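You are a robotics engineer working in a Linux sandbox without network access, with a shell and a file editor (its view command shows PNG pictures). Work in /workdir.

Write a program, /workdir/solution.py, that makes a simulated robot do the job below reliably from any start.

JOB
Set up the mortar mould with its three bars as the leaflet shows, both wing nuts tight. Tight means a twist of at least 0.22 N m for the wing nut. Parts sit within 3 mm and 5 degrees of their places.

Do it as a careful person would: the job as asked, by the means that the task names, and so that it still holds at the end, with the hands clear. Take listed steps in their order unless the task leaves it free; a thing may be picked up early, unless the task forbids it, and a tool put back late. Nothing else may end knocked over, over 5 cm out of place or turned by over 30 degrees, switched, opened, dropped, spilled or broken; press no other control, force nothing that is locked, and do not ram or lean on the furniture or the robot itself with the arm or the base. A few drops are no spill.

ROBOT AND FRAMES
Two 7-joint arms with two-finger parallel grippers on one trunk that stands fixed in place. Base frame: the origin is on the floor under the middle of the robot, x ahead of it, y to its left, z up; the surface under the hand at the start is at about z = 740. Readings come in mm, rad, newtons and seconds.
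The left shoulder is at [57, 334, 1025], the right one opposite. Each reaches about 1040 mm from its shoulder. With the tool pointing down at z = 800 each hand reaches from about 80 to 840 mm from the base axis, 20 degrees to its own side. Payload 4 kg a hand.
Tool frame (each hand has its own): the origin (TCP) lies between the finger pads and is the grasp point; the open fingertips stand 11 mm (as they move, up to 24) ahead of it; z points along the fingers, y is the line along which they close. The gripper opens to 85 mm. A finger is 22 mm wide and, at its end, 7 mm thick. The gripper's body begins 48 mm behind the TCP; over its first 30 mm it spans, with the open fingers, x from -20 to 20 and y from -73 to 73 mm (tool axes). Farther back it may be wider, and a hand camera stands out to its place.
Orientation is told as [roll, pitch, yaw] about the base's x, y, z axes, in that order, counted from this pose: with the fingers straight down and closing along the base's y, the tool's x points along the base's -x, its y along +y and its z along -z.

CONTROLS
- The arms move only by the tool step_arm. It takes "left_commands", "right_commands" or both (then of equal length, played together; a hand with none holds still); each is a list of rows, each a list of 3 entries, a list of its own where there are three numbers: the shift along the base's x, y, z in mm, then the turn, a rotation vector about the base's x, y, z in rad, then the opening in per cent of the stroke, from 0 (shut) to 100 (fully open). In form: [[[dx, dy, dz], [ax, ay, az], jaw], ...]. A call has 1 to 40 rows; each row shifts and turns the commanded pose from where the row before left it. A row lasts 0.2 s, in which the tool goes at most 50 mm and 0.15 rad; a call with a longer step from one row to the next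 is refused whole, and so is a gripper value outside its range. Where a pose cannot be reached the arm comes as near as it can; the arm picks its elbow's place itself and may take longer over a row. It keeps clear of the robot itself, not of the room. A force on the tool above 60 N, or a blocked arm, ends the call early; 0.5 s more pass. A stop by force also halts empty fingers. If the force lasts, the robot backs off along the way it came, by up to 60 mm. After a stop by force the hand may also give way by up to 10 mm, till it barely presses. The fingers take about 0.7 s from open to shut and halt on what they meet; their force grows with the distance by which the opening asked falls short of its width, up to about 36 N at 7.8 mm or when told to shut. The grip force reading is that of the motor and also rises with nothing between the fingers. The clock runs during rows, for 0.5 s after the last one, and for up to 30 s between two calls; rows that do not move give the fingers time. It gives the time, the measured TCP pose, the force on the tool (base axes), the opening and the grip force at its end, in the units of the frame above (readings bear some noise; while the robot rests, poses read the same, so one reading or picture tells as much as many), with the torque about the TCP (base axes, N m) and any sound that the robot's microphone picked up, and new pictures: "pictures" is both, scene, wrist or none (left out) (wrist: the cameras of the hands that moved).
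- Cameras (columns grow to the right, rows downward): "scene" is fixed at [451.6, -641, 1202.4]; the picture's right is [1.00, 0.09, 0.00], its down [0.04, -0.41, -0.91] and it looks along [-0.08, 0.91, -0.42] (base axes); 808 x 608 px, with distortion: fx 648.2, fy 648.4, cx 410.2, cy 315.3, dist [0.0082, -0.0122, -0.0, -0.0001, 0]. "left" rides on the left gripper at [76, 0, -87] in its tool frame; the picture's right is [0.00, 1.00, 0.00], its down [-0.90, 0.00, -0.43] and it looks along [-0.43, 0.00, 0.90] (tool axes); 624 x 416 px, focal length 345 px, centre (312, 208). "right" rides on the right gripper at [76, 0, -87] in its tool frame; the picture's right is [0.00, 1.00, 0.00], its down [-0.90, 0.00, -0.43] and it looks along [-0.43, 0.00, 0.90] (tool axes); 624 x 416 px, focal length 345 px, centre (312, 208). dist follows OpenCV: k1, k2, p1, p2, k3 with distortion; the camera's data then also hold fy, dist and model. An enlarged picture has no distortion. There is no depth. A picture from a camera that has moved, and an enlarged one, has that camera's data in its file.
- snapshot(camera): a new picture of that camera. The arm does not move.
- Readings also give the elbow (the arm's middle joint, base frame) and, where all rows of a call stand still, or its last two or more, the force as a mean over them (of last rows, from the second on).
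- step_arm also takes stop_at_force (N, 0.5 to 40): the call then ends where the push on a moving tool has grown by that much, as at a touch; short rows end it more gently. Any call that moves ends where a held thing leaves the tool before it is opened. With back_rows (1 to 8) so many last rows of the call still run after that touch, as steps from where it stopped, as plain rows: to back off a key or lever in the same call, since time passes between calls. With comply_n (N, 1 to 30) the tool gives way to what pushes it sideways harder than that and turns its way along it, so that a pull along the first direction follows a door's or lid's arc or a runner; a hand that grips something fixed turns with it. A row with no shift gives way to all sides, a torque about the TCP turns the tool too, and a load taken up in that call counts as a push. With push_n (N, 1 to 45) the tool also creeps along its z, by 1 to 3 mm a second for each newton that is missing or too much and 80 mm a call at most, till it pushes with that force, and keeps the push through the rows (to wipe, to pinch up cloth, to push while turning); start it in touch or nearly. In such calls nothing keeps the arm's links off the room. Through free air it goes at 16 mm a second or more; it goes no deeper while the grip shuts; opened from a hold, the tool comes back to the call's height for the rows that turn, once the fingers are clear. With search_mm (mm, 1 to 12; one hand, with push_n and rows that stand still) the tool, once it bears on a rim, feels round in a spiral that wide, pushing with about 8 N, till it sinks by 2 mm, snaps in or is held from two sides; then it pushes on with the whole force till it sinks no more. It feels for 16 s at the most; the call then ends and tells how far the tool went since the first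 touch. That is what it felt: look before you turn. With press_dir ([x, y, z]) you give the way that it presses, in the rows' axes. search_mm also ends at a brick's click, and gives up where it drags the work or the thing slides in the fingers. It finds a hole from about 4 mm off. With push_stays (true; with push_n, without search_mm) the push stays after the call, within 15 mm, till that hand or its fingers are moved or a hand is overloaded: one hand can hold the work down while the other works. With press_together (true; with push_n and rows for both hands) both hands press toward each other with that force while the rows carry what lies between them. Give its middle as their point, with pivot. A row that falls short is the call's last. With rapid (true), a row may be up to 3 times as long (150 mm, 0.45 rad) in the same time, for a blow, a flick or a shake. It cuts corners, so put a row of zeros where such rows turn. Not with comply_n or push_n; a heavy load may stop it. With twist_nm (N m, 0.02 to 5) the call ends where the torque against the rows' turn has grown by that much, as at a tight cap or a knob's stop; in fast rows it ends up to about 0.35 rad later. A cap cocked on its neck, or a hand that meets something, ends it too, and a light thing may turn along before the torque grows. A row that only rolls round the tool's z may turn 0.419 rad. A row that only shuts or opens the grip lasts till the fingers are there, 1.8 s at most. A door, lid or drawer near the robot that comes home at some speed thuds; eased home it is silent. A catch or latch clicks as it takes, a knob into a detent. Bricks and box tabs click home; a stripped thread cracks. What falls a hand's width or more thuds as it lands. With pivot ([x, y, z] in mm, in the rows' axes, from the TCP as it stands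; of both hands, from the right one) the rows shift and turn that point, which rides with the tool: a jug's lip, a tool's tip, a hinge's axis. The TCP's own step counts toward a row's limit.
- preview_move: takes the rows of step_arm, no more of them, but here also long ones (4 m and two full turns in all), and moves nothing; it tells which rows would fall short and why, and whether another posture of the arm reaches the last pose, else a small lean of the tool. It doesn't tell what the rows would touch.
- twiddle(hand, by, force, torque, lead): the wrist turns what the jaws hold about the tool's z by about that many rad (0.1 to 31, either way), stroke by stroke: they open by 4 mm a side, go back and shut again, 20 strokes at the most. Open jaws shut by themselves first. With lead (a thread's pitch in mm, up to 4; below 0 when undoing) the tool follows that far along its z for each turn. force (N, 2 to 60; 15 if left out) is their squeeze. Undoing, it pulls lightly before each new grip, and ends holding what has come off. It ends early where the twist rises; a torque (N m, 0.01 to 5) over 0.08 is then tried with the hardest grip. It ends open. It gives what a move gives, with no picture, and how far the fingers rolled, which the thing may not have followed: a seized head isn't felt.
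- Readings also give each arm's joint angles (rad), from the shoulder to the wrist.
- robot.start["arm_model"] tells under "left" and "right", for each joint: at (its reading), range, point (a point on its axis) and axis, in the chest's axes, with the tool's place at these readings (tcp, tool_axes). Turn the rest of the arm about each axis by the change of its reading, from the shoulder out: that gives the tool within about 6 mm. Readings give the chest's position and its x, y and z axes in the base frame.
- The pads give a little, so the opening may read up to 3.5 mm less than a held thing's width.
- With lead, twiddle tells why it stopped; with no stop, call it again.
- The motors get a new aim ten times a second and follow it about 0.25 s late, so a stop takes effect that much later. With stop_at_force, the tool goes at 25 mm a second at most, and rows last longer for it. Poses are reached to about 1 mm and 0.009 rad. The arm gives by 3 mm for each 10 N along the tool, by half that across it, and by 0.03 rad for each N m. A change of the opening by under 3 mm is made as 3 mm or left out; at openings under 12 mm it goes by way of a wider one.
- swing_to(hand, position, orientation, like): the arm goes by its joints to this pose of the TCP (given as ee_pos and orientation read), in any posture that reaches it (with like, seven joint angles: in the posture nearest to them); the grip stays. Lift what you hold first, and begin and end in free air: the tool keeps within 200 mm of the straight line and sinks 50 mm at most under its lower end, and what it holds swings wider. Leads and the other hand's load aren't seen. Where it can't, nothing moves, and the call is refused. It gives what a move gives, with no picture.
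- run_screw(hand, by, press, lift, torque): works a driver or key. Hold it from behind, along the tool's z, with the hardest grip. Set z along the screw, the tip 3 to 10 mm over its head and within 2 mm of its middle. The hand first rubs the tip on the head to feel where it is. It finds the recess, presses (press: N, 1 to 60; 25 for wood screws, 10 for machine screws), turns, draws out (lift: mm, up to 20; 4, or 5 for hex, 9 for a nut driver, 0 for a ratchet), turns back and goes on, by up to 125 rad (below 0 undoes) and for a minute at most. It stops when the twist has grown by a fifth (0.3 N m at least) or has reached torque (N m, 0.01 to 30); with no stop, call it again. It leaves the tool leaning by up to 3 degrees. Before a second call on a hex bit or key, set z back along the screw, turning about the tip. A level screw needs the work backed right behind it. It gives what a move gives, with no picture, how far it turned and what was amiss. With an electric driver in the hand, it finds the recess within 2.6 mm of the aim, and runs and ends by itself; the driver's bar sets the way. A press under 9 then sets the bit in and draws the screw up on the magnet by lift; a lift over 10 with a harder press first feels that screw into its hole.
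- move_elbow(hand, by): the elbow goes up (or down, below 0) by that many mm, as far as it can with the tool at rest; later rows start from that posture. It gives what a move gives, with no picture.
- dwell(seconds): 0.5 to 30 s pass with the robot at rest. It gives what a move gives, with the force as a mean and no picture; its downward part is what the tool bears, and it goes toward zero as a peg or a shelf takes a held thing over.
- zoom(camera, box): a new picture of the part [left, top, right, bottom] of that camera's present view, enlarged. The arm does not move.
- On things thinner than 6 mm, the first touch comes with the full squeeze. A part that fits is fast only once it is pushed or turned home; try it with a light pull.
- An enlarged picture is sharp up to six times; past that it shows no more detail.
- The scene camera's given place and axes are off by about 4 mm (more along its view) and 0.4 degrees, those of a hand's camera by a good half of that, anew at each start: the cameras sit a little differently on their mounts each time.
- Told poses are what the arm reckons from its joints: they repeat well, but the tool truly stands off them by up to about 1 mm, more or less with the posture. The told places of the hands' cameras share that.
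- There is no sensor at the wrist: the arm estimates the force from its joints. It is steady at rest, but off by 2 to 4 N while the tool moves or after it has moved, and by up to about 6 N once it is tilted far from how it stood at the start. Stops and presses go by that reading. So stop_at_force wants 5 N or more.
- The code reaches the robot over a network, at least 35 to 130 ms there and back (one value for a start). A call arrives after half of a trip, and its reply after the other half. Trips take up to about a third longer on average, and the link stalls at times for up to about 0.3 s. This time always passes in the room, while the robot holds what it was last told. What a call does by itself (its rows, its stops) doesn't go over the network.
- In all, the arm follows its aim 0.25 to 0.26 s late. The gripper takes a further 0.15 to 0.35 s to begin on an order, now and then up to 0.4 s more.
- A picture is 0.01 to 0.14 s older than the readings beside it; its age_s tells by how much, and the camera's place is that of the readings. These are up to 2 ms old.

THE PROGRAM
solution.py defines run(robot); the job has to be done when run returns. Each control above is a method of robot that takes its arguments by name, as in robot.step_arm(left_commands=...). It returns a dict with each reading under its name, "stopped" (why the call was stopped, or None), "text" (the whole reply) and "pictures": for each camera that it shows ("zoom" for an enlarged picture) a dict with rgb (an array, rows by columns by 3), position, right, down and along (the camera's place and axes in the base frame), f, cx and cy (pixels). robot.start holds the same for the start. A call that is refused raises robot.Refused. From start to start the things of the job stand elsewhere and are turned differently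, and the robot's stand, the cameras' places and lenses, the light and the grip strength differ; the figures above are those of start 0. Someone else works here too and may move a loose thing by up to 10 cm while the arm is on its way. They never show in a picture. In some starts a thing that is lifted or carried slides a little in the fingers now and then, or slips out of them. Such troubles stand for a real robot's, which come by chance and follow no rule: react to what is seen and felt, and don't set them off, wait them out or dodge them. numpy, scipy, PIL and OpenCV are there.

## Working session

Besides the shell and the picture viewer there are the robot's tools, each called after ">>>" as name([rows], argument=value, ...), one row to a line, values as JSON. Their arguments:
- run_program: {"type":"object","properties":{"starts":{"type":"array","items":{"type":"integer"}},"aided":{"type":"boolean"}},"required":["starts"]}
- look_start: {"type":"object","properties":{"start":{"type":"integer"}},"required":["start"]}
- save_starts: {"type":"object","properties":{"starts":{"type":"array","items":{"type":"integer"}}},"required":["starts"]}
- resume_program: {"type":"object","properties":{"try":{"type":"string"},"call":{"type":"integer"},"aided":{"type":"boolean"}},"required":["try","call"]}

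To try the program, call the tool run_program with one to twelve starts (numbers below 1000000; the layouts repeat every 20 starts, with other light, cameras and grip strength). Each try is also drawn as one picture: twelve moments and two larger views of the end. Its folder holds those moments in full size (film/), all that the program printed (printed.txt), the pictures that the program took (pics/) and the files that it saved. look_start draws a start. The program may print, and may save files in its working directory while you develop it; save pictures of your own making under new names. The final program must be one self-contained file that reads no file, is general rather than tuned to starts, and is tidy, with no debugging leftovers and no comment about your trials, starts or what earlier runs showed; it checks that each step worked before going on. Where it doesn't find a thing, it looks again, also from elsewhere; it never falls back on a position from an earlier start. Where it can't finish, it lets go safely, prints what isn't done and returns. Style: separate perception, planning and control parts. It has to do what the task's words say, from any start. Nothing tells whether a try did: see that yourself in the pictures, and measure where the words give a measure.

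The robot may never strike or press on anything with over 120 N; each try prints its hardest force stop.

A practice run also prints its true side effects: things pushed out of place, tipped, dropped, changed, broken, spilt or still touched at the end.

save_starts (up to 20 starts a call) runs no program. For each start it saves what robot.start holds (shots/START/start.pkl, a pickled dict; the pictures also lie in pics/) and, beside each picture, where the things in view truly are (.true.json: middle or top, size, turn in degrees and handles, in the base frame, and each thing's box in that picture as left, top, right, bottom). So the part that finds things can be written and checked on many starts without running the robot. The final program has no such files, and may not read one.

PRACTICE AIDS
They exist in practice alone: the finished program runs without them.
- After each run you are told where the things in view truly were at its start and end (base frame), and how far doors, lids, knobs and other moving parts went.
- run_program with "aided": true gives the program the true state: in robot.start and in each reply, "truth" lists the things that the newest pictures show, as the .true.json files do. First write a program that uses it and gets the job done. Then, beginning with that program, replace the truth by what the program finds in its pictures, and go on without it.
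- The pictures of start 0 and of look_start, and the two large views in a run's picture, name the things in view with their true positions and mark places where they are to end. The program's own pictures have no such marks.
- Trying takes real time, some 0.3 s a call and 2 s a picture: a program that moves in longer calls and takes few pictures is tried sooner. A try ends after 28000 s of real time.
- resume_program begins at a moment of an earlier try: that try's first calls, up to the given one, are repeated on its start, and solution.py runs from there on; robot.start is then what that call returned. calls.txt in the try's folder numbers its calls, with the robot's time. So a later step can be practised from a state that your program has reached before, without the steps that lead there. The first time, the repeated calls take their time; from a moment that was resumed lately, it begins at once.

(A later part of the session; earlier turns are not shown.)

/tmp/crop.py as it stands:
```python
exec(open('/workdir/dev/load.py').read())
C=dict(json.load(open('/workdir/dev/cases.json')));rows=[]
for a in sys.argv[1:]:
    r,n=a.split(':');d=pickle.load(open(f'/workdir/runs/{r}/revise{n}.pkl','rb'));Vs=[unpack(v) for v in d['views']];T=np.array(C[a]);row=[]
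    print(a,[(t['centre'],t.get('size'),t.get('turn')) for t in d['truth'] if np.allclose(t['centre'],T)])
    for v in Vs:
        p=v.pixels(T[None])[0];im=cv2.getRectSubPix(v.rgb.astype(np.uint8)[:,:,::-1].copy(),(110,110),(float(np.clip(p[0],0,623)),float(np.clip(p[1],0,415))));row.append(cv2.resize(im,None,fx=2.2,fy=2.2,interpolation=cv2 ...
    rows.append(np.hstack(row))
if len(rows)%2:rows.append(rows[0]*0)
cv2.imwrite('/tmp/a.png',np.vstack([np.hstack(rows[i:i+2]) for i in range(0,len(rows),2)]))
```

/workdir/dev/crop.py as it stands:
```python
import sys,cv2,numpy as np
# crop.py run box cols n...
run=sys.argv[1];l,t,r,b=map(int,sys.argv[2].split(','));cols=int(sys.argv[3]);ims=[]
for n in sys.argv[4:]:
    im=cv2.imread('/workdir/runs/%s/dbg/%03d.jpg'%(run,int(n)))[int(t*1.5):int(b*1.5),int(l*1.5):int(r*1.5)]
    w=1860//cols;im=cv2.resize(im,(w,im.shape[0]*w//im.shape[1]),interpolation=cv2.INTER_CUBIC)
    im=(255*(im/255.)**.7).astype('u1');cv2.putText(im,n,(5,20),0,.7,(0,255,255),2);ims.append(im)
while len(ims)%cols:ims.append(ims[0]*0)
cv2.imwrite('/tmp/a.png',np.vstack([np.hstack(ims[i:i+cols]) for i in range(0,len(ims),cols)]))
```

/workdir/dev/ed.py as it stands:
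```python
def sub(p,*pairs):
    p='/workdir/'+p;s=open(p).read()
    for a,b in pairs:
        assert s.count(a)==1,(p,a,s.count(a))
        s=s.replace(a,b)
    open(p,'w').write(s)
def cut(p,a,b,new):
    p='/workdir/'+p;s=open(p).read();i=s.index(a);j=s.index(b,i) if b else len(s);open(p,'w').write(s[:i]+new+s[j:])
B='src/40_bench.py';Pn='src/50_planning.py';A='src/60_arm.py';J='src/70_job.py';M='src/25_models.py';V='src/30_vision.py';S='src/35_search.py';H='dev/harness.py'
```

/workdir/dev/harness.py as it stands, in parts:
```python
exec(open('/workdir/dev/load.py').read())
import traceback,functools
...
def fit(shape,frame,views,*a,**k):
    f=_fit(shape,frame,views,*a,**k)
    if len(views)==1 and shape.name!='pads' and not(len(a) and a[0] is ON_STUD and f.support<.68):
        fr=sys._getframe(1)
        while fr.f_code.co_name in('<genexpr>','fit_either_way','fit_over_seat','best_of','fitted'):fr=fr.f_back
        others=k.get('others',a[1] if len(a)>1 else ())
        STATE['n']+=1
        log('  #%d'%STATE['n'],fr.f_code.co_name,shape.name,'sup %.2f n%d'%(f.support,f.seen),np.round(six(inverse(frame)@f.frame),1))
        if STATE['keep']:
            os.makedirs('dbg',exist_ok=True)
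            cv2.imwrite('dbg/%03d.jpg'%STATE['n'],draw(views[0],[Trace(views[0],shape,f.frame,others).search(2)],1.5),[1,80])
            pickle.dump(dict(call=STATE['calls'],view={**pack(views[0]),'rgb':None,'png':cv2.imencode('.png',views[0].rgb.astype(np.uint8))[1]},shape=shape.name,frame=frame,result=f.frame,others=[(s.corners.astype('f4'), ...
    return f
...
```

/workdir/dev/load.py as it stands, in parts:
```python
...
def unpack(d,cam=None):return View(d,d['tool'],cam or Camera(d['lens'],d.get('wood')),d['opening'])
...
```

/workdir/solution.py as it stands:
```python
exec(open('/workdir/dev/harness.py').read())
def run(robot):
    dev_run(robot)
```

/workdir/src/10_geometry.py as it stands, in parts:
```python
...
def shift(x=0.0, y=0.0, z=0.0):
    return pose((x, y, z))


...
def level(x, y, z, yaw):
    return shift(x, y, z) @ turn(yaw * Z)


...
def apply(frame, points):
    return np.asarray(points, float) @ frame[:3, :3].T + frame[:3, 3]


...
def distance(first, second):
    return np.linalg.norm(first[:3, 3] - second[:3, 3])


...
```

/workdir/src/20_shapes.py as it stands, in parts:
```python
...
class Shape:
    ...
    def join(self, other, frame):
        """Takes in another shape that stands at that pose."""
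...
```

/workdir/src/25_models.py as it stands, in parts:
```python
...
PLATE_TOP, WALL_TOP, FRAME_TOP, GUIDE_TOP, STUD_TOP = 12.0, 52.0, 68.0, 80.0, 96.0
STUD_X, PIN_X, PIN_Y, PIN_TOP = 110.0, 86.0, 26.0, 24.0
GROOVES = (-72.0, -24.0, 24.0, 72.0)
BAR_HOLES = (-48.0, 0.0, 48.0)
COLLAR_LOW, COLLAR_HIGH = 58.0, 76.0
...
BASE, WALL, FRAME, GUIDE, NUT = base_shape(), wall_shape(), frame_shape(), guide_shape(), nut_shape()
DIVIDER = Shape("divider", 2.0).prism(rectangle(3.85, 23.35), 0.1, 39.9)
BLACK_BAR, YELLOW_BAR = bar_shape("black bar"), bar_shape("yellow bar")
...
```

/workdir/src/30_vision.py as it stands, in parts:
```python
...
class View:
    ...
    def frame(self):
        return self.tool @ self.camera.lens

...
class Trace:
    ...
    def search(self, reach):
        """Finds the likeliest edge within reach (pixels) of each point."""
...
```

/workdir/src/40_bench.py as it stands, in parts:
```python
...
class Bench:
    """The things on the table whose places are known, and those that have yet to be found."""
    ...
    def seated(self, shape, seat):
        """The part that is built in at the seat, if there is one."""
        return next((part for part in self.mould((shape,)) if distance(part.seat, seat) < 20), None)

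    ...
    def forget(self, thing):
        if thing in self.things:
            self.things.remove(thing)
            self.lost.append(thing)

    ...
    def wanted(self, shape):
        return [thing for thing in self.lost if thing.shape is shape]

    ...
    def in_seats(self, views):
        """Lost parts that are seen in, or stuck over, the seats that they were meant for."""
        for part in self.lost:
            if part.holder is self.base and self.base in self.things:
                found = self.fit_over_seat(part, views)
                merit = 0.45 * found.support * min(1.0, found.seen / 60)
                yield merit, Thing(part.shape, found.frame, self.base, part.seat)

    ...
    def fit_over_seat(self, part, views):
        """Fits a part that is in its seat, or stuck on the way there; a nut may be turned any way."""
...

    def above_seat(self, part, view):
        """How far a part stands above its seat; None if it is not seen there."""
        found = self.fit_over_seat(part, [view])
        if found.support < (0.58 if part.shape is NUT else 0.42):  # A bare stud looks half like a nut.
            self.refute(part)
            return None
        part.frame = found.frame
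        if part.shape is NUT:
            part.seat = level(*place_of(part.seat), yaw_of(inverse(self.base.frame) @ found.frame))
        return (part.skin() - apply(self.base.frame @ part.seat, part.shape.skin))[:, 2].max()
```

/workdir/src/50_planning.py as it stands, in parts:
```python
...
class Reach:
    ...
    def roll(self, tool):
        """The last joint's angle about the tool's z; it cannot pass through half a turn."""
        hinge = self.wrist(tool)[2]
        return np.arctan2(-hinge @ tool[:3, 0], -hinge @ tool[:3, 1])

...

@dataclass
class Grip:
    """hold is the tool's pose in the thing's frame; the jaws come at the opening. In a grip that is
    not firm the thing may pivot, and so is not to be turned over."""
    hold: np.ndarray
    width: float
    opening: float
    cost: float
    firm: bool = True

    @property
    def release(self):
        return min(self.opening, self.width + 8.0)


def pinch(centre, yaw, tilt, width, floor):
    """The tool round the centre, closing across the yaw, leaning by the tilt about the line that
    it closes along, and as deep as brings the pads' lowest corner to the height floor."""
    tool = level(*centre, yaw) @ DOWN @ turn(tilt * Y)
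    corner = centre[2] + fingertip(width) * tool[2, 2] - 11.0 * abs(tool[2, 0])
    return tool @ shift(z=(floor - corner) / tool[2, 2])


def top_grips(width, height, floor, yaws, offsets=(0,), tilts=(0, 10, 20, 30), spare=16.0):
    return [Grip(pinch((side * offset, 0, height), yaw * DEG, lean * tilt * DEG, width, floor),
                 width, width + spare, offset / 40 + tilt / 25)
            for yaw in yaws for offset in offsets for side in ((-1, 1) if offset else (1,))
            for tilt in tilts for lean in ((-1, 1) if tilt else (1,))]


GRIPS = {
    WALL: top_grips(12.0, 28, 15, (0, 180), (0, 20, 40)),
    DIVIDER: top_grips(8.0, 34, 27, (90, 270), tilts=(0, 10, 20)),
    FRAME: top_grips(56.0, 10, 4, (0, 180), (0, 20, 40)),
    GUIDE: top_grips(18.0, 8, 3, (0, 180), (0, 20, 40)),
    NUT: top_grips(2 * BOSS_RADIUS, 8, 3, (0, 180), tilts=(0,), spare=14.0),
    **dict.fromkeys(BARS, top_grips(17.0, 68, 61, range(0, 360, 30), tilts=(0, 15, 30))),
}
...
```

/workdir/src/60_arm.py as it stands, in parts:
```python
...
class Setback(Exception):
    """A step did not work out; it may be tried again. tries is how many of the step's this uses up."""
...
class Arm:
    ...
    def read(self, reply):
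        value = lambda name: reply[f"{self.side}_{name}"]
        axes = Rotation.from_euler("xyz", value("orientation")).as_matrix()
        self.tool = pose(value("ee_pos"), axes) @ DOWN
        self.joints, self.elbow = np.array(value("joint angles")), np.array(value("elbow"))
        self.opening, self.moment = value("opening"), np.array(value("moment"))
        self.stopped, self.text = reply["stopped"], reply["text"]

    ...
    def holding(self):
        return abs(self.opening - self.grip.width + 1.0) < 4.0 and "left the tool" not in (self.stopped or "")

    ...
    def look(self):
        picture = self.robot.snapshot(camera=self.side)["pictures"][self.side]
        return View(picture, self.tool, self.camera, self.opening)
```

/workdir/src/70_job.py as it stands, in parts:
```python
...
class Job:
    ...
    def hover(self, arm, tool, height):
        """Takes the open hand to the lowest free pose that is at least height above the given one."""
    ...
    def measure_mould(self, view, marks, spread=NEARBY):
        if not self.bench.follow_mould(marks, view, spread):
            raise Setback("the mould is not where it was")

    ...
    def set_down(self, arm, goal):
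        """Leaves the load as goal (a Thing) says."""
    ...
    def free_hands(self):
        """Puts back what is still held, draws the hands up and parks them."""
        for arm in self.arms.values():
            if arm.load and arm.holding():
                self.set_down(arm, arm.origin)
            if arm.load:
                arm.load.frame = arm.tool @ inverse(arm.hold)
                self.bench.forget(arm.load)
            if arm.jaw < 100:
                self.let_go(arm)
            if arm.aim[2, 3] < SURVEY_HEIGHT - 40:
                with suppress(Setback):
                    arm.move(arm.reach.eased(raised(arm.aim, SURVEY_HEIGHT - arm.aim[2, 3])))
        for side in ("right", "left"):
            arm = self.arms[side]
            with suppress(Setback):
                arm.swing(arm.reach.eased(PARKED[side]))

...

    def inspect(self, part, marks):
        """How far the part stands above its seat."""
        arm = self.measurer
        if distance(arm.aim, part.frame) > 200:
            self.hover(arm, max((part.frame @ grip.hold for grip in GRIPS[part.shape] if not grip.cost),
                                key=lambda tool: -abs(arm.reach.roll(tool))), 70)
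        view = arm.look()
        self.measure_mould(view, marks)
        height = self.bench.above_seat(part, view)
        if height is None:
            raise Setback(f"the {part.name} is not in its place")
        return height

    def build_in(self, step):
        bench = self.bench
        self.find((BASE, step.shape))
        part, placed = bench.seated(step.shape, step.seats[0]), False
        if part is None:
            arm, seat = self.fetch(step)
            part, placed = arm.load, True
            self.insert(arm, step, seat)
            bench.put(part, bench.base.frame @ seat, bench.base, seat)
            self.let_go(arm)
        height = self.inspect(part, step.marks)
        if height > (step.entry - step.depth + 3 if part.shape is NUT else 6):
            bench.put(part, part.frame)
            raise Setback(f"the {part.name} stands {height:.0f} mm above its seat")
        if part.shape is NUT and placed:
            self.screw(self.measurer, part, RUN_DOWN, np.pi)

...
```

```bash
cd /workdir; W=200 ./lg runs/042_start34 | awk '/divider stands 12/,/== 3/' | grep -v " plan " | cut -c1-200 | head -30; W=200 ./lg runs/042_start34 | awk '/divider stands 12/,/== 3/' | grep -c " plan "; python3 dev/crop.py 042_start34 212,100,412,330 4 61 62 90 91; cat src/37_strays.py | sed -n '1,151p'
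```

```text
194 414s PRINT Setback with a divider in its grooves: the divider stands 12 mm above its seat.
197 421s drag divider [431.8 4.6 763.1 | -0.3 -1.0 3.6]
197 421s PRINT Setback with a divider in its grooves: the divider cannot be gripped where it lies.
210 474s revise2 edge 580.00 3 views; lost ['divider']
210 474s accept | rejected divider 0.41 divider 0.37 divider 0.00
210 474s accept divider 0.33 [432.4 -8.4 815.0 | 144.1 -0.4 -177.4] | rejected divider 0.32 divider 0.23 divider 0.23
210 474s searched in 8s; lost []
214 489s #92 follow divider sup 0.67 n54 [-0.2 0.2 -0.7 -0. -0.2 -0.2]
216 492s #93 follow divider sup 0.79 n54 [ 0. 0. -0.5 -0. -2.1 -3. ]
219 497s picked F[-0.1 1.6 -3.9] M[-0.06 0.05 -0.06] op8.0 q7 0.59
221 501s #94 follow_load divider sup 0.85 n60 [ -0.1 1.1 -1.3 -18.3 0.9 -0.4]
221 501s #95 follow_load divider sup 0.85 n60 [ -0.2 1.1 -1.3 -18.3 0.8 -0.5]
221 501s #96 follow_mould mould sup 0.85 n535 [ 0.7 0.4 -0.8 -0.1 -0.1 -0.5]
224 503s #97 follow_load divider sup 0.90 n60 [-0.1 0.1 -0.1 0.4 0.8 -0.1]
224 503s #98 follow_load divider sup 0.90 n60 [-0.1 0.1 -0.1 0.5 0.8 -0.1]
224 503s #99 follow_mould mould sup 0.82 n667 [-0.3 -0.4 -0.9 0.1 -0.1 -1. ]
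226 508s inserted [-0.2 0.7 18.4 1.9 -1.8 7.7] F[ 1.5 3.1 -1.3] M[-0.44 0.17 0.22] op8.0 q7 0.77
230 513s #100 follow_mould mould sup 0.84 n884 [ 0.2 -0. -0.9 0.4 -0.1 1.9]
230 513s #101 above_seat divider sup 0.92 n54 [ 0.2 0.3 0.2 -0.2 0.2 5.2]
230 513s #102 above_seat divider sup 0.94 n54 [ 0.1 -0. 1.8 3. 4.5 6.6]
230 513s above_seat divider 0.16
230 513s == 3 a divider in its grooves
437


# ======================================================================================
# Perception: finding a fallen part, however it lies
# ======================================================================================

SLANTS = 8
TOLERANCES = (12.0, 7.0, 3.5)
# How many poses are kept, which tolerance they are judged with, their step in mm and the generations.
BREEDING = ((4000, 0, 5, 3), (1500, 0, 4, 4), (600, 1, 3, 6), (200, 1, 2, 8), (80, 2, 1.5, 12))


def clear_share(solids, eye, points):
    """The share of the way from the eye to each point of a grid that is clear of all the solids."""
    shares = [solid.entry(eye, points.reshape(-1, 3)) for solid in solids]
    return np.min(shares, axis=0).reshape(points.shape[:2])


class Clues:
    """The edges and colours in a view that the known things do not explain, and how far it sees past these."""

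    def __init__(self, view, things, solids, top):
        self.view = view
        grid = np.dstack(np.meshgrid(*(np.arange(1, size, 3) for size in view.size)))
        ends = apply(view.frame, 1000 * np.dstack([(grid - view.centre) / view.focal, np.ones(grid.shape[:2])]))
        self.depth, to_table = (cv2.resize(np.float32(1000 * clear_share(bodies, view.frame[:3, 3], ends)),
                                           view.size, interpolation=cv2.INTER_NEAREST)
                                for bodies in (solids + view.blockers, [top]))
        bare, beyond = (self.depth > 999) & (to_table < 999), (self.depth > 999) & (to_table > 999)
        self.paints = {shape: np.maximum(tint_share(view.tints, tints), view.tints[..., 2] > GLARE) * (1 - 0.7 * beyond)
                       + tint_share(view.tints, tints[:1]) * bare for shape, tints in COLOURS.items()}
        traces = [Trace(view, thing.shape, thing.frame, solids) for thing in things]
        pixels, along = (np.vstack([getattr(trace, name) for trace in traces]) for name in ("pixels", "along"))
        strength, gaps = np.linalg.norm(view.edges, axis=2), []
        for angle in np.arange(SLANTS) * np.pi / SLANTS:
            there = (strength > 0.25) & (view.edges @ (np.cos(2 * angle), np.sin(2 * angle)) > 0.85 * strength)
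            plain = np.uint8(~there)
            alike = np.abs(along @ (np.cos(angle), np.sin(angle))) < 0.5
            strokes = pixels[alike, None] + along[alike, None] * [[-3], [3]]
            cv2.polylines(plain, list(strokes.round().astype(np.int32)), False, 1, 5)
            gaps.append(cv2.distanceTransform(plain, cv2.DIST_L2, 3))
        self.bustle, self.charts = cv2.GaussianBlur(np.float32(np.min(gaps, axis=0) == 0), (0, 0), 9), {}
        for tolerance in TOLERANCES:
            near = np.clip(1 - np.array(gaps) / tolerance, 0, 1)
            self.charts[tolerance] = near - cv2.blur(near.mean(axis=0), (41, 41))

    def look_up(self, rows, points):
        """The pixel (as one index) of each point for each pose, and whether it is in sight."""
        x, y, z = (row[:, :3] @ points.T + row[:, 3:] for row in rows)
        scale = np.float32(self.view.focal) / np.maximum(z, 20)
        (width, height), (cx, cy) = self.view.size.tolist(), (self.view.centre + 0.5).tolist()
        u, v = (x * scale + cx).astype(np.int32), (y * scale + cy).astype(np.int32)
        inside = (u >= 0) & (u < width) & (v >= 0) & (v < height)
        index = (v * width + u) * inside
        return index, inside & (z < self.depth.take(index) + 3)

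    def edge_votes(self, shape, frames, tolerance):
        """For each pose: how many of the shape's edge points the clues bear out, and how many are in sight."""
        point, tangent, first, second, smooth = shape.sketch
        local = (inverse(self.view.frame) @ frames).astype(np.float32)
        rows = local[:, :3].transpose(1, 0, 2)
        eye = -np.einsum("mij,mi->mj", local[:, :3, :3], local[:, :3, 3])
        first, second = (eye @ normal.T > np.sum(normal * point, axis=1) for normal in (first, second))
        index, seen = self.look_up(rows, point)
        seen &= (first ^ second) | (first & ~smooth)
        across, down = (row[:, :3] @ np.cross(point, tangent).T - np.cross(row[:, :3], eye) @ tangent.T
                        for row in rows[:2])
        slant = np.rint(np.arctan2(down, across) * (SLANTS / np.pi)).astype(np.int32) & (SLANTS - 1)
        votes = np.sum(self.charts[tolerance].take(slant * self.depth.size + index) * seen, axis=1)
        index, shown = self.look_up(rows, np.float32(shape.core[:12]))
        paint = (np.sum(self.paints[shape].take(index) * shown, axis=1) + 0.5) / (shown.sum(axis=1) + 1)
        return votes * np.interp(paint, (0, 0.5, 1, 2), (0, 1, 1, 1.5)), seen.sum(axis=1)


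class Ground:
    """The top of all that is known within an area, and how likely something unknown lies on each spot."""

    CELL, BORDER = 3.0, 45

    def __init__(self, clues, solids, table, area, is_open):
        self.table, self.grid = table, level_grid(area, table, self.CELL, self.BORDER)
        self.relief = table + 1e5 * (1 - clear_share(solids, self.grid.mean(axis=(0, 1)) + 1e5 * Z, self.grid))
        self.spots = np.dstack([self.grid[..., :2], self.relief + 6])[self.BORDER:-self.BORDER,
                                                                      self.BORDER:-self.BORDER].reshape(-1, 3)
        signs = []
        for clue in clues:
            index, seen = clue.look_up(inverse(clue.view.frame)[:3, None], self.spots)
            signs.append((clue.bustle.take(index) * seen)[0])
        agreed = (np.sum(signs, axis=0) ** 2 - np.sum(np.square(signs), axis=0)) / np.maximum(
            np.count_nonzero(signs, axis=0), 2) ** 2
        self.odds = (np.minimum(agreed, 0.03) + 1e-4) * is_open(self.spots)

    def toss(self, shape, random, count):
        """Random poses of the shape's middle in which it rests on the table or on what stands there."""
        turns = (Rotation.from_rotvec(random.normal(size=(count, 3)) * random.choice([0, 0.15, 0.45], (count, 1)))
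                 * Rotation.from_rotvec(random.uniform(0, 2 * np.pi, (count, 1)) * Z)
                 * shape.rests[random.integers(len(shape.rests), size=count)])
        places = random.choice(self.spots, count, p=self.odds / self.odds.sum()) + random.uniform(-4, 4, (count, 3))
        frames = nudges(np.column_stack([places * (1, 1, 0), turns.as_rotvec()]))
        for part in np.array_split(frames, 1 + count // 5000):
            points = apply_all(part, shape.sketch[0][::2] - shape.middle)
            cells = np.rint((points[..., :2] - self.grid[0, 0, :2]) / self.CELL).astype(int)
            low, high = ((floor - points[..., 2]).max(axis=1)
                         for floor in (self.table, self.relief[cells[..., 1], cells[..., 0]]))
            part[:, 2, 3] = low + (high - low) * np.clip(random.uniform(-0.5, 2.0, len(part)), 0, 1)
        return frames


def novelty(shape, frames, clues, tolerance=TOLERANCES[-1]):
    """For each pose, the votes of all the clues and the number of points in sight."""
    return np.hstack([np.sum([clue.edge_votes(shape, part, tolerance) for clue in clues], axis=0)
                      for part in np.array_split(frames, 1 + len(frames) // 1000)])


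def fittest(frames, merits, count):
    """The best of the poses, but only a few from each group of those that are placed much alike."""
    frames = frames[np.argsort(-merits)[:50 * count]]
    groups = np.unique(np.column_stack([frames[:, :2, 3] / 30, frames[:, 2, 2]]).round(), axis=0,
                       return_inverse=True)[1].ravel()
    order = np.argsort(groups, kind="stable")
    ranks = np.arange(len(order)) - np.searchsorted(groups[order], groups[order])
    return frames[np.sort(order[ranks < count / 24])[:count]]


def likely_poses(shape, clues, ground, random):
    """Breeds the best of many random poses onto the clues; gives the few best that are left."""
    def merit(frames, tolerance):
        votes, seen = novelty(shape, frames @ pose(-shape.middle), clues, tolerance)
        return votes - (0.24 - 0.012 * tolerance) * seen

    size = np.ptp(shape.skin, axis=0)
    scale = np.concatenate([np.ones(3), 2.4 / np.sqrt(size @ size - size ** 2)])
    frames = ground.toss(shape, random, 400_000)
    tolerances = TOLERANCES if shape is not NUT else TOLERANCES[1:] + TOLERANCES[-1:]
    merits = merit(frames, tolerances[0])
    for keep, stage, step, rounds in BREEDING:
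        frames = fittest(frames, merits, keep)
        keep = len(frames)
        for _ in range(rounds):
            changes = step * scale * random.normal(size=(keep, 9, 6)) * random.integers(2, size=(keep, 9, 6))
            changes[:, 0] = 0
            broods = frames[:, None] @ nudges(changes.reshape(-1, 6)).reshape(keep, 9, 4, 4)
            merits = merit(broods.reshape(-1, 4, 4), tolerances[stage]).reshape(keep, 9)
            frames, merits = broods[np.arange(keep), merits.argmax(axis=1)], merits.max(axis=1)
    return fittest(frames, merits, 12) @ pose(-shape.middle)


def tiles(area, size=321.0):
    """The area, cut into equal pieces with sides of no more than size."""
    xs, ys = (np.linspace(low, high, 2 + int((high - low) / size)) for low, high in zip(*area))
    return [((xs[i], ys[j]), (xs[i + 1], ys[j + 1])) for i, j in np.ndindex(len(xs) - 1, len(ys) - 1)]
```

View /tmp/a.png

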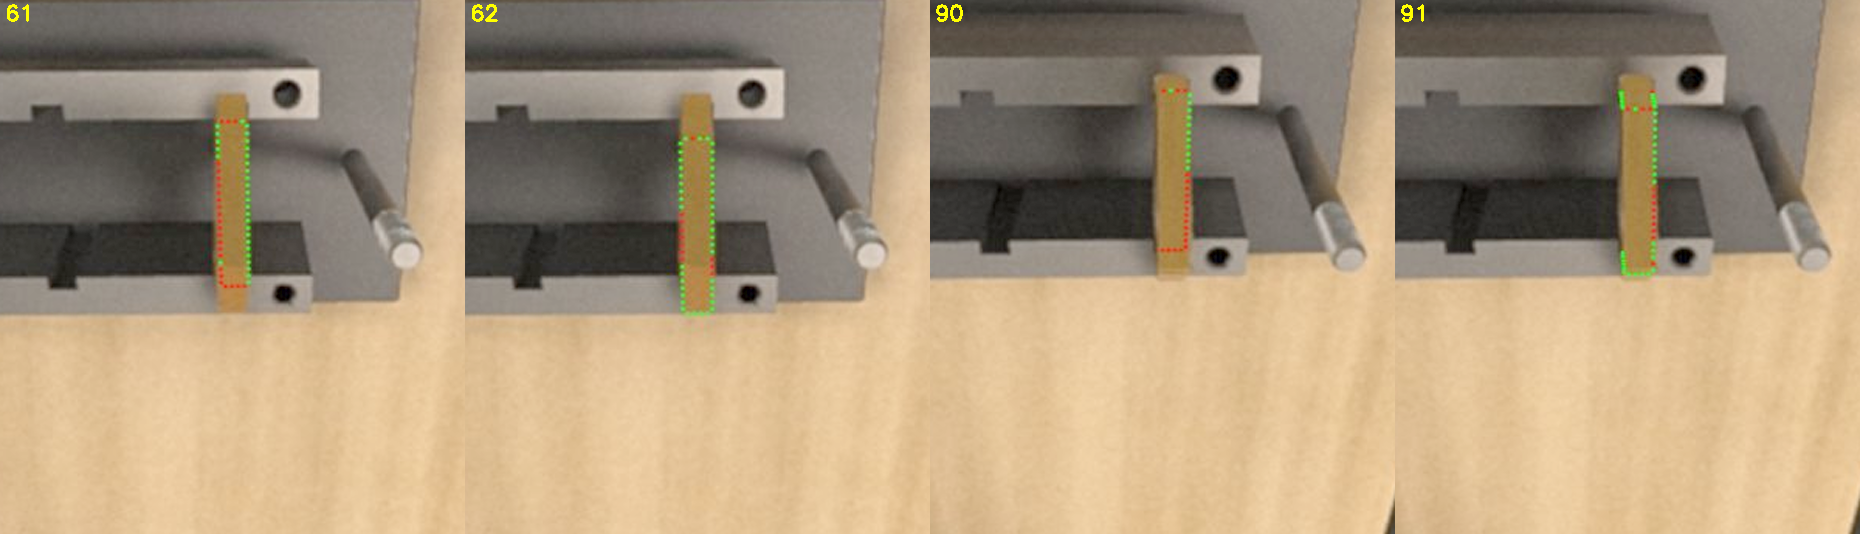

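```bash
cd /workdir; sed -n '43,47p' dev/load.py; cat > dev/t_div.py <<'E'
exec(open('/workdir/dev/load.py').read())
import glob,re
for d in sorted(glob.glob('/workdir/runs/04[12]_*')):
    lines=open(d+'/log.txt').read().split('\n');cur=None;out=[]
    for i,l in enumerate(lines):
        m=re.search(r'== (\d+)',l)
        if m:cur=int(m.group(1))
        if cur in(3,4,5) and 'follow_mould' in l and 'above_seat' in lines[i+1]:
            n=int(re.search(r'#(\d+)',l).group(1));x=pickle.load(open(d+'/dbg/%03d.pkl'%n,'rb'))
            v=x['view'];v['rgb']=cv2.imdecode(v['png'],1);v=unpack(v)
            b=Bench();b.put(b.base,x['result'])
            for s in STEPS[:cur+1]:b.put(b.wanted(s.shape)[0],b.base.frame@s.seats[0],b.base,s.seats[0])
            for k in (1,2):
                if cur-k<2:continue
                p=b.seated(DIVIDER,STEPS[cur-k].seats[0]);f=b.fit_over_seat(p,[v])
                h=(apply(f.frame,DIVIDER.skin)-apply(b.base.frame@p.seat,DIVIDER.skin))[:,2].max()
                out.append((k,'%.2f/%d%s'%(f.support,f.seen,'' if h<1.5 else '^%.0f'%h)))
    print(d[-2:],'48:',*[o for k,o in out if k==1],' 96:',*[o for k,o in out if k==2])
E
python3 dev/t_div.py
```

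```text
def load_dbg(path):
    d=pickle.load(open(path,'rb'));v=d['view']
    if v['rgb'] is None:v['rgb']=cv2.imdecode(v['png'],1)
    d['view']=unpack(v);d['others']=[Solid(c,p.astype(float)) for c,p in d['others']];return d
def plan_map(b,path='/tmp/a.png',extra=(),s=1.0,area=((150,-450),(1000,750))):
26 48: 0.75/56 0.80/65 0.79/67  96: 0.90/53 0.88/67
27 48: 0.86/68 0.82/69 0.92/69  96: 0.84/68 0.92/57
28 48: 0.78/67 0.81/67 0.90/64  96: 0.80/56 0.90/50
29 48: 0.69/56 0.76/68 0.75/55  96: 0.95/40 0.75/69
30 48: 0.90/65 0.88/67 0.88/68  96: 0.91/56 0.90/68
31 48: 0.76/56 0.81/40 0.75/68  96: 0.79/67 0.81/57
32 48: 0.85/54 0.82/68 0.83/69  96: 0.78/54 0.73/70
33 48: 0.80/68 0.94/40 0.84/69  96: 0.84/56 0.81/69
34 48: 0.81/68 0.73/68 0.74/69  96: 0.87/40 0.82/68
35 48: 0.82/68 0.75/68 0.75/66  96: 0.98/40 0.84/66
36 48: 0.76/57 0.76/67 0.79/69  96: 0.96/38 0.86/57
37 48: 0.91/69 0.20/68 0.86/71  96: 0.85/67 0.22/99^17
38 48: 0.82/68 0.79/57 0.83/67  96: 0.87/57 0.90/53
39 48: 0.81/68 0.79/67 0.75/69  96: 0.84/54 0.88/69
```

```bash
cd /workdir; cp -r src src_old7; python3 - <<'E'
exec(open('/workdir/dev/ed.py').read())
cut(Pn,'@dataclass\nclass Step:',None,'''@dataclass
class Step:
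    """One part to build in. Its seats, in the base's frame, are all equally right; the marks are
    the parts that show where they are. It meets the mould at entry above its seat, may be let go
    once it is depth further in, and must then come to rest within slack of its seat.

    On the way it is looked at over the spot vantage, counted from the seat, for its end cannot be
    told from a hole or groove right behind it. Afterwards it is looked at from the sides, if any:
    seen edge-on, a plate that is stuck askew looks seated.
    """
    title: str
    shape: Shape
    seats: list
    marks: tuple
    entry: float
    depth: float
    slack: float = 6.0
    vantage: tuple = (0, 0)
    sides: tuple = ()


def seats_at(x, z, ways=2):
    return [level(x, 0, z, way * 2 * np.pi / ways) for way in range(ways)]


STEPS = (
    [Step("a wall on its pins", WALL, [level(0, y, PLATE_TOP, yaw)], (BASE,), 12, 12)
     for y, yaw in ((PIN_Y, np.pi), (-PIN_Y, 0))]
    + [Step("a divider in its grooves", DIVIDER, seats_at(x, PLATE_TOP), (WALL,), 40, 18, slack=4,
            vantage=(-20 * np.sign(x), 0), sides=(-48, 48)) for x in GROOVES]
    + [Step("the hopper frame", FRAME, seats_at(0, WALL_TOP), (BASE, WALL), 44, 44),
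       Step("the bar guide", GUIDE, seats_at(0, FRAME_TOP), (BASE, FRAME), 28, 28)]
    + [Step("a wing nut on its stud", NUT, seats_at(x, GUIDE_TOP, 12), (BASE, FRAME, GUIDE), 16, 9.5, slack=9.5)
       for x in (-STUD_X, STUD_X)]
    + [Step(f"the {shape.name} in its hole", shape, seats_at(x, GUIDE_TOP - COLLAR_LOW, 12), (GUIDE,), 58, 40,
            vantage=(20, 0)) for shape, x in zip((BLACK_BAR, YELLOW_BAR, BLACK_BAR), BAR_HOLES)])
''')
cut(J,'    def inspect(self','    def build_in','''    def inspect(self, part, marks, sides=()):
        """How far the part stands above its seat, as seen from above or from so far to its sides."""
        arm, views = self.measurer, []
        tool = min((part.frame @ grip.hold for grip in GRIPS[part.shape] if not grip.cost),
                   key=lambda tool: abs(arm.reach.roll(tool)))
        for side in sides or (0,):
            if side or distance(arm.aim, part.frame) > 200:
                self.hover(arm, tool @ shift(y=side), 70)
            views.append(arm.look())
            self.measure_mould(views[-1], marks)
        height = self.bench.above_seat(part, views)
        if height is None:
            raise Setback(f"the {part.name} is not in its place")
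        return height

''')
sub(J,('''        height = self.inspect(part, step.marks)
        if height > (step.entry - step.depth + 3 if part.shape is NUT else 6):''','''        height = self.inspect(part, step.marks, step.sides)
        if height > step.slack:'''),
('''            if arm.load and arm.holding():
                self.set_down(arm, arm.origin)
''','''            if (load := arm.load) and arm.holding():
                self.set_down(arm, arm.origin)
                if load.holder:  # It may have stuck askew in there.
                    self.bench.forget(load)
'''))
sub(B,('def above_seat(self, part, view):','def above_seat(self, part, views):'),('found = self.fit_over_seat(part, [view])\n        if found.support < (0.58','found = self.fit_over_seat(part, views)\n        if found.support < (0.58'))
sub(H,("    if len(views)==1 and shape.name!='pads'","    if len(views)<=2 and shape.name!='pads'"))
E
./build; awk 'length>120' solution.py; W=220 ./lg runs/042_start39 | awk '/== 8/,/== 10/' | grep -v "follow wing\|follow_mould\|above_seat w.* sup\|none" | cut -c1-220 | head -70
```

```text
2220 solution.py
239 489s == 8 a wing nut on its stud
239 489s plan 0.5s wing nut left 2.69 grip[0.0 14.8 26.3 | -180.0 40.0 90.0] 18
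239 489s plan 0.0s wing nut right 0.45 grip[0.0 0.0 27.4 | 180.0 0.0 180.0] 1
251 516s picked F[0.6 0.2 1.5] M[ 0.07 0.18 -0.04] op39.6 q7 -2.21
255 524s #109 follow_load wing nut sup 0.58 n138 [ 0. 6.5 2.4 61.1 0. -0. ]
255 524s #110 follow_load wing nut sup 0.59 n138 [ 0. 6.7 2.4 62.2 0.1 0. ]
257 527s #111 follow_load wing nut sup 0.63 n138 [ 0.1 2.1 0.4 18.9 0.1 0. ]
257 527s #112 follow_load wing nut sup 0.70 n158 [ 0.2 0.3 12.7 98.8 0.2 -0.2]
261 533s set down wing nut [360.0 270.0 740.0 | 0.0 0.0 180.0]
261 533s plan 0.0s wing nut right 0.45 grip[0.0 0.0 27.4 | 180.0 0.0 180.0] 1
272 558s picked F[-0.6 -0.1 0.4] M[ 0. 0.12 -0.26] op16.8 q7 -1.20
273 560s ! step_arm stopped in row 7 (right hand): the held thing left the tool; the commanded pose is now the measured one [] [409.8, 151.5, 827.6] [0.0, -1.1, 0.2] False
273 560s PRINT Setback with a wing nut on its stud: the right arm stopped: the wing nut slipped out.
289 593s revise3 edge 580.00 3 views; lost ['wing nut']
289 593s accept | rejected wing nut 0.21
289 593s accept wing nut 0.39 [392.7 220.5 748.4 | 90.0 0.0 179.1] | rejected wing nut 0.14 wing nut 0.14 wing nut 0.13
289 593s searched in 12s; lost []
289 593s plan 0.5s wing nut left 2.47 grip[-0.0 16.3 23.8 | 180.0 -50.0 -90.0] 52
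289 593s plan 0.0s wing nut left 0.00 grip[0.0 0.0 27.4 | 180.0 0.0 180.0] 0
292 616s preview left hand would fall short: row 18 (row 18: the arm would meet the robot's body; short by 7.0 mm and 0.052 rad; another posture of the arm reaches the last pose)
292 616s PRINT Setback with a wing nut on its stud: the left arm cannot go that way with the wing nut.
295 624s plan 0.5s wing nut left 2.63 grip[0.0 14.8 26.3 | -180.0 40.0 90.0] 29
295 624s plan 0.0s wing nut left 0.25 grip[0.0 0.0 27.4 | 180.0 0.0 180.0] 0
305 641s picked F[1.1 1.4 1.4] M[ 0.16 0.13 -0.08] op38.9 q7 2.75
309 655s #133 follow_load wing nut sup 0.70 n143 [-0.3 -0.9 -0.8 3.1 0.8 -0.3]
309 655s #134 follow_load wing nut sup 0.70 n142 [-0.2 -0.9 -0.8 3.3 0.8 -0.3]
311 657s #135 follow_load wing nut sup 0.69 n140 [-0. -0.3 -0.6 45.9 0.4 0.3]
311 657s #136 follow_load wing nut sup 0.70 n139 [ 0. -0.5 -0.7 56.9 0.4 0.4]
315 664s set down wing nut [480.0 360.0 740.0 | 0.0 0.0 150.0]
315 664s plan 0.0s wing nut left 0.25 grip[0.0 0.0 27.4 | 180.0 0.0 180.0] 0
327 683s picked F[ 0.9 -0.6 -0.6] M[ 0.02 0.12 -0.08] op16.8 q7 0.94
330 689s #148 follow_load wing nut sup 0.76 n160 [ 1.8 0. -2.2 -0.4 -37.9 0.4]
330 689s #149 follow_load wing nut sup 0.73 n165 [ 1.5 -0. -2.3 -0.4 6. 0.7]
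333 692s #151 follow_load wing nut sup 0.77 n164 [-0.8 -0. 0.6 -0.4 32.6 0.7]
333 692s #152 follow_load wing nut sup 0.77 n165 [-0.8 -0. 0.6 -0.3 33.2 0.6]
336 697s inserted [ 0.5 0.2 5.5 0.9 -0.3 -3.1] F[0.8 1. 1.7] M[0. 0.03 0.04] op16.8 q7 0.95
340 702s above_seat wing nut 6.48
397 851s screwed: twist -0.09 in 57 calls
397 851s == 9 a wing nut on its stud
397 851s plan 2.0s wing nut right 2.40 grip[-0.0 14.5 18.0 | 90.0 90.0 0.0] 13
397 851s plan 0.5s wing nut right 2.41 grip[0.0 16.3 23.8 | -180.0 -50.0 -90.0] 18
397 851s plan 0.5s wing nut right 2.44 grip[0.0 16.3 23.8 | -180.0 -50.0 -90.0] 17
397 851s plan 0.5s wing nut right 2.48 grip[0.0 16.3 23.8 | -180.0 -50.0 -90.0] 21
397 851s plan 0.5s wing nut right 2.51 grip[0.0 16.3 23.8 | -180.0 -50.0 -90.0] 6
397 851s plan 0.5s wing nut right 2.54 grip[0.0 16.3 23.8 | -180.0 -50.0 -90.0] 11
397 851s plan 0.5s wing nut right 2.56 grip[0.0 16.3 23.8 | -180.0 -50.0 -90.0] 6
397 851s plan 0.5s wing nut right 2.59 grip[0.0 14.8 26.3 | 180.0 40.0 90.0] 6
397 851s plan 0.5s wing nut right 2.59 grip[0.0 14.8 26.3 | 180.0 40.0 90.0] 6
397 851s plan 0.5s wing nut right 2.59 grip[0.0 14.8 26.3 | 180.0 40.0 90.0] 46
397 851s plan 0.5s wing nut right 2.59 grip[0.0 14.8 26.3 | 180.0 40.0 90.0] 46
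397 851s plan 0.5s wing nut right 2.59 grip[0.0 14.8 26.3 | 180.0 40.0 90.0] 46
397 851s plan 0.5s wing nut right 2.59 grip[0.0 14.8 26.3 | 180.0 40.0 90.0] 46
397 851s plan 0.5s wing nut right 2.59 grip[0.0 14.8 26.3 | 180.0 40.0 90.0] 50
397 851s plan 0.0s wing nut left 0.00 grip[0.0 0.0 27.4 | 180.0 0.0 180.0] 0
408 883s picked F[ 1.5 -0.4 0.3] M[ 0.24 0.26 -0.3 ] op39.9 q7 -0.54
412 893s #170 follow_load wing nut sup 0.78 n211 [-0.3 -2. -0.1 31.8 0.9 -0.3]
412 893s #171 follow_load wing nut sup 0.78 n211 [-0.3 -2. -0.1 31.7 0.9 -0.3]
413 895s ! step_arm stopped in row 8 (right hand): the held thing left the tool; the commanded pose is now the measured one [] [543.1, -425.5, 773.7] [-1.2, -0.9, 1.9] False
413 895s PRINT Setback with a wing nut on its stud: the right arm stopped: the wing nut slipped out.
428 928s revise4 edge 580.00 3 views; lost ['wing nut']
428 928s accept wing nut 0.35 [532.8 -409.0 755.4 | 122.9 0.0 -169.0] | rejected wing nut 0.35 wing nut 0.16 wing nut 0.13
428 928s searched in 12s; lost []
428 928s plan 0.4s wing nut right 0.80 grip[-0.0 19.5 8.5 | 0.0 72.1 -90.0] 8
428 928s plan 0.4s wing nut right 0.80 grip[-0.0 19.5 8.5 | 0.0 72.1 -90.0] 8
428 928s plan 0.4s wing nut right 0.80 grip[-0.0 19.5 8.5 | 0.0 72.1 -90.0] 8
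428 928s plan 0.4s wing nut right 0.80 grip[-0.0 19.5 8.5 | 0.0 72.1 -90.0] 8
428 928s plan 0.1s wing nut right 2.55 grip[0.0 16.3 23.8 | 180.0 -50.0 -90.0] 18
428 928s plan 0.1s wing nut right 2.55 grip[0.0 16.3 23.8 | 180.0 -50.0 -90.0] 17
428 928s plan 0.1s wing nut right 2.56 grip[0.0 16.3 23.8 | 180.0 -50.0 -90.0] 12
428 928s plan 0.3s wing nut right 2.72 grip[0.0 16.3 23.8 | 180.0 -50.0 -90.0] 6
```

```bash
cd /workdir; ./devsol "dev_run(robot,'/workdir/runs/042_start37/ck_4.pkl',3,7)"; sed -n '190,195p' runs/042_start37/calls.txt
```

```text
exec(open('/workdir/dev/harness.py').read())
def run(robot):
    dev_run(robot,'/workdir/runs/042_start37/ck_4.pkl',3,7)
190 402.7 s step_arm
191 404.1 s step_arm
192 405.9 s step_arm
193 406.0 s snapshot
194 409.6 s step_arm
195 412.1 s step_arm
```

>>> resume_program(try="042_start37", call=193)

```text
start 37: the program ran to its end; ended at 641 s after 117 calls; force stops 0; side effects: none; picture: runs/043_start37/film.png
truly, at the start (base frame, mm): mould base middle [631.0, 156.0, 788.0], turned 178.0 degrees; grooved wall middle [425.0, 495.0, 760.0], turned -92.0 degrees; grooved wall middle [479.0, 360.0, 760.0], turned -95.0 degrees; brass divider middle [580.0, 27.0, 766.0], turned -90.0 degrees; brass divider middle [581.0, -17.0, 766.0], turned -90.0 degrees; brass divider middle [581.0, -61.0, 766.0], turned -90.0 degrees; brass divider middle [581.0, -105.0, 766.0], turned -90.0 degrees; red hopper frame middle [705.0, 463.0, 748.0], turned -79.0 degrees; blue bar guide middle [401.0, 86.0, 746.0], turned -96.0 degrees; black collared bar middle [693.0, -55.0, 788.0], turned -113.0 degrees; yellow collared bar middle [672.0, -105.0, 788.0], turned -113.0 degrees; black collared bar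 middle [715.0, -4.0, 788.0], turned -113.0 degrees; wing nut middle [460.0, 62.0, 748.0], turned 171.0 degrees; wing nut middle [450.0, -162.0, 748.0], turned 21.0 degrees; divider holder middle [581.0, -39.0, 749.0], turned -90.0 degrees; bar holder middle [693.0, -55.0, 756.0], turned -113.0 degrees
truly, at the end (base frame, mm): mould base middle [631.0, 156.0, 788.0], turned 178.0 degrees; grooved wall middle [631.0, 182.0, 772.0], turned 178.0 degrees; grooved wall middle [630.0, 130.0, 772.0], turned -2.0 degrees; brass divider middle [655.0, 156.0, 772.0], turned -2.0 degrees; brass divider middle [607.0, 157.0, 772.0], turned -2.0 degrees; brass divider middle [559.0, 159.0, 772.0], turned -2.0 degrees; red hopper frame middle [631.0, 156.0, 800.0], turned -2.0 degrees; blue bar guide middle [401.0, 86.0, 746.0], turned -96.0 degrees; black collared bar middle [693.0, -55.0, 788.0], turned -113.0 degrees; yellow collared bar middle [672.0, -105.0, 788.0], turned -113.0 degrees; black collared bar middle [715.0, -4.0, 788.0], turned -113.0 degrees; wing nut middle [460.0, 62.0, 748.0], turned 171.0 degrees; wing nut middle [450.0, -162.0, 748.0], turned 21.0 degrees
Setback with a divider in its grooves: the divider is not in its place.
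The mould is set up.
```

```bash
cd /workdir; W=190 ./lg | grep -v "follow_mould\|none" | cut -c1-190 | head -60
```

```text
195 408s == 3 a divider in its grooves
200 419s #3 above_seat divider sup 0.17 n84 [-0.1 0. -0.1 -0. -0.1 0.2]
200 419s #4 above_seat divider sup 0.22 n214 [-0.1 -0.1 22. 13. 6.5 7. ]
200 419s above_seat divider None
200 419s PRINT Setback with a divider in its grooves: the divider is not in its place.
213 446s revise1 edge 630.00 3 views; lost ['divider']
213 446s accept | rejected divider 0.48 divider 0.46 divider 0.21
213 446s accept divider 0.38 [654.5 142.3 783.2 | 38.8 -0.5 177.8] | rejected divider 0.38 divider 0.26 divider 0.00
213 446s searched in 8s; lost []
213 446s plan 0.1s divider left 0.15 grip[0.0 0.0 51.5 | 180.0 0.0 -90.0] 0
217 463s #5 follow divider sup 0.86 n78 [-0.4 0.5 -1. -0. 2.1 3.2]
219 466s #6 follow divider sup 0.82 n54 [-0.3 0.1 0.5 0.1 5.8 7.4]
222 472s picked F[ 2.2 0.3 -1.2] M[ 0.16 0.13 -0.15] op8.0 q7 -1.04
224 475s #7 follow_load divider sup 0.87 n62 [ -0.2 0.1 -0.7 -22.2 -0.5 -0.9]
224 475s #8 follow_load divider sup 0.87 n62 [-0.2 0.3 -0.5 -1.6 -0.3 -0.8]
226 477s #10 follow_load divider sup 0.83 n62 [ 0. 0.1 -0.1 1.5 -0.7 0.1]
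226 477s #11 follow_load divider sup 0.83 n62 [ 0. 0.1 -0.1 1.5 -0.7 0.1]
228 484s inserted [-0.2 0.5 -1.1 -2.7 0.6 -0.1] F[-0.4 0.2 2.7] M[0. 0.22 0.18] op8.0 q7 -1.54
236 500s #15 above_seat divider sup 0.83 n136 [-0.1 0.2 0.1 -0.4 -0.1 -0.3]
236 500s #16 above_seat divider sup 0.83 n136 [-0.1 -0.1 0.1 -8.5 -0.4 -0. ]
236 500s above_seat divider 0.06
236 500s == 4 a divider in its grooves
236 500s plan 0.1s divider left 0.18 grip[0.0 0.0 51.5 | 180.0 0.0 -90.0] 0
240 508s #17 follow divider sup 0.68 n58 [ 0.1 0.2 -0. -2.5 0.4 0. ]
242 511s #18 follow divider sup 0.66 n82 [-0.1 -0.5 -0.1 2.7 -2.4 1.3]
245 518s picked F[ 0.6 -0.3 -2.3] M[ 0.13 0.1 -0.03] op8.0 q7 -0.55
248 524s #19 follow_load divider sup 0.83 n60 [ -0.3 0.4 -0.9 -17.2 0.3 -1. ]
248 524s #20 follow_load divider sup 0.83 n60 [ -0.3 0.4 -0.9 -17.4 0.3 -1. ]
250 526s #22 follow_load divider sup 0.80 n60 [-0.1 0.2 -0.3 0.1 0.2 -0.4]
250 526s #23 follow_load divider sup 0.80 n60 [-0.1 0.2 -0.3 0.1 0.2 -0.4]
252 533s inserted [-0.4 0.5 -0.8 -0.2 -5.1 1. ] F[-0.5 -0.4 3.7] M[0.2 0.19 0.02] op8.0 q7 -1.48
260 549s #27 above_seat divider sup 0.84 n112 [-0.2 0. -0.2 -0.1 -0.2 -1.5]
260 549s #28 above_seat divider sup 0.84 n118 [-0.2 -0.2 -0.2 11.2 -1.1 -3.4]
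260 549s above_seat divider -0.18
260 549s == 5 a divider in its grooves
260 549s plan 0.1s divider left 0.43 grip[0.0 3.4 53.0 | 180.0 -10.0 -90.0] 0
264 555s #29 follow divider sup 0.77 n54 [-0.2 -0.1 -0. 0.2 -1.6 4.9]
266 558s #30 follow divider sup 0.78 n54 [-0.1 0. -0. -1.3 -0.9 -4.6]
269 564s picked F[ 0.6 0.4 -2.1] M[-0.04 0.07 -0.08] op8.0 q7 -0.68
273 572s #31 follow_load divider sup 0.93 n22 [-0.3 0. -1. -2. 0.1 -0.9]
273 572s #32 follow_load divider sup 0.94 n22 [-0.3 0. -1. -1.8 0.1 -0.8]
275 574s #34 follow_load divider sup 0.99 n22 [-0. 0. -0.1 0.5 0. -0.1]
275 574s #35 follow_load divider sup 0.99 n22 [ -0. 0.1 -0.5 -12.4 0. -0.2]
277 580s inserted [-0.1 0.1 15.1 3. 6.4 1.9] F[ 3.4 -1. -1.1] M[-0.02 0.12 0.17] op8.0 q7 -1.83
285 596s #39 above_seat divider sup 0.85 n136 [ 0. 0.2 -0.1 -0.4 -0.2 0.7]
285 596s #40 above_seat divider sup 0.87 n124 [ 0. -0.2 -0.1 11.2 -1.4 0.9]
285 596s above_seat divider -0.12
285 596s == 6 the hopper frame
285 596s plan 0.1s hopper frame left 0.15 grip[0.0 0.0 24.0 | 180.0 0.0 180.0] 0
289 603s #41 follow hopper frame sup 0.93 n393 [ 0.3 0.5 -0.2 -0. 0.7 -3. ]
291 606s #42 follow hopper frame sup 0.91 n359 [-0. 0. -0.2 -0.1 0.7 0. ]
294 612s picked F[ 1.1 -0.3 -4.4] M[0.03 0.28 0.09] op56.0 q7 1.40
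297 618s #43 follow_load hopper frame sup 0.96 n285 [-0.1 0.1 0. -0.1 3. -0.5]
297 618s #44 follow_load hopper frame sup 0.96 n285 [-0.1 0.1 0. -0.1 3. -0.5]
300 621s #46 follow_load hopper frame sup 0.97 n285 [ 0. 0. 0. 0.3 -0.9 0. ]
300 621s #47 follow_load hopper frame sup 0.97 n285 [ 0. 0. 0. 0.3 -0.9 0. ]
303 630s inserted [-0.5 0.2 0.6 2.2 2. 2.6] F[ 1.3 0.5 -2.4] M[-0.1 0.44 0.18] op56.0 q7 -0.32
307 634s #50 above_seat hopper frame sup 0.95 n286 [ 0.4 0.1 -0.4 -0.2 0.7 4.6]
307 634s #51 above_seat hopper frame sup 0.95 n304 [ 0.4 0.1 -0.4 -4.7 1.1 4.7]
307 634s above_seat hopper frame -0.31
```

```bash
cd /workdir; ./devsol "dev_run(robot,None,0,6)"; cat > dev/divstat.py <<'E'
import glob,re,sys
for d in sorted(glob.glob('/workdir/runs/'+sys.argv[1]+'_*')):
    out=[];cur=None
    for l in open(d+'/log.txt'):
        m=re.search(r'== (\d+)',l)
        if m:
            cur=int(m.group(1))
            if 2<=cur<=5: out.append('|')
        if cur and 2<=cur<=5:
            if 'follow_load' in l:
                v=[float(x) for x in re.search(r'\[(.*)\]',l).group(1).split()]
                if not out[-1].startswith('L') or out[-1].endswith(';'): out.append('L%.1f'%v[1])
                else: out[-1]+=';'
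            if ' search' in l and 'since' in l: out.append('FEEL')
            if 'PRINT Set' in l: out.append('SETBACK')
            if 'above_seat divider sup' in l and not out[-1].startswith('s'): out.append('s'+l.split('sup ')[1][:4])
    print(d[-2:],' '.join(out)[:200].replace(';',''))
E
```

```text
exec(open('/workdir/dev/harness.py').read())
def run(robot):
    dev_run(robot,None,0,6)
```

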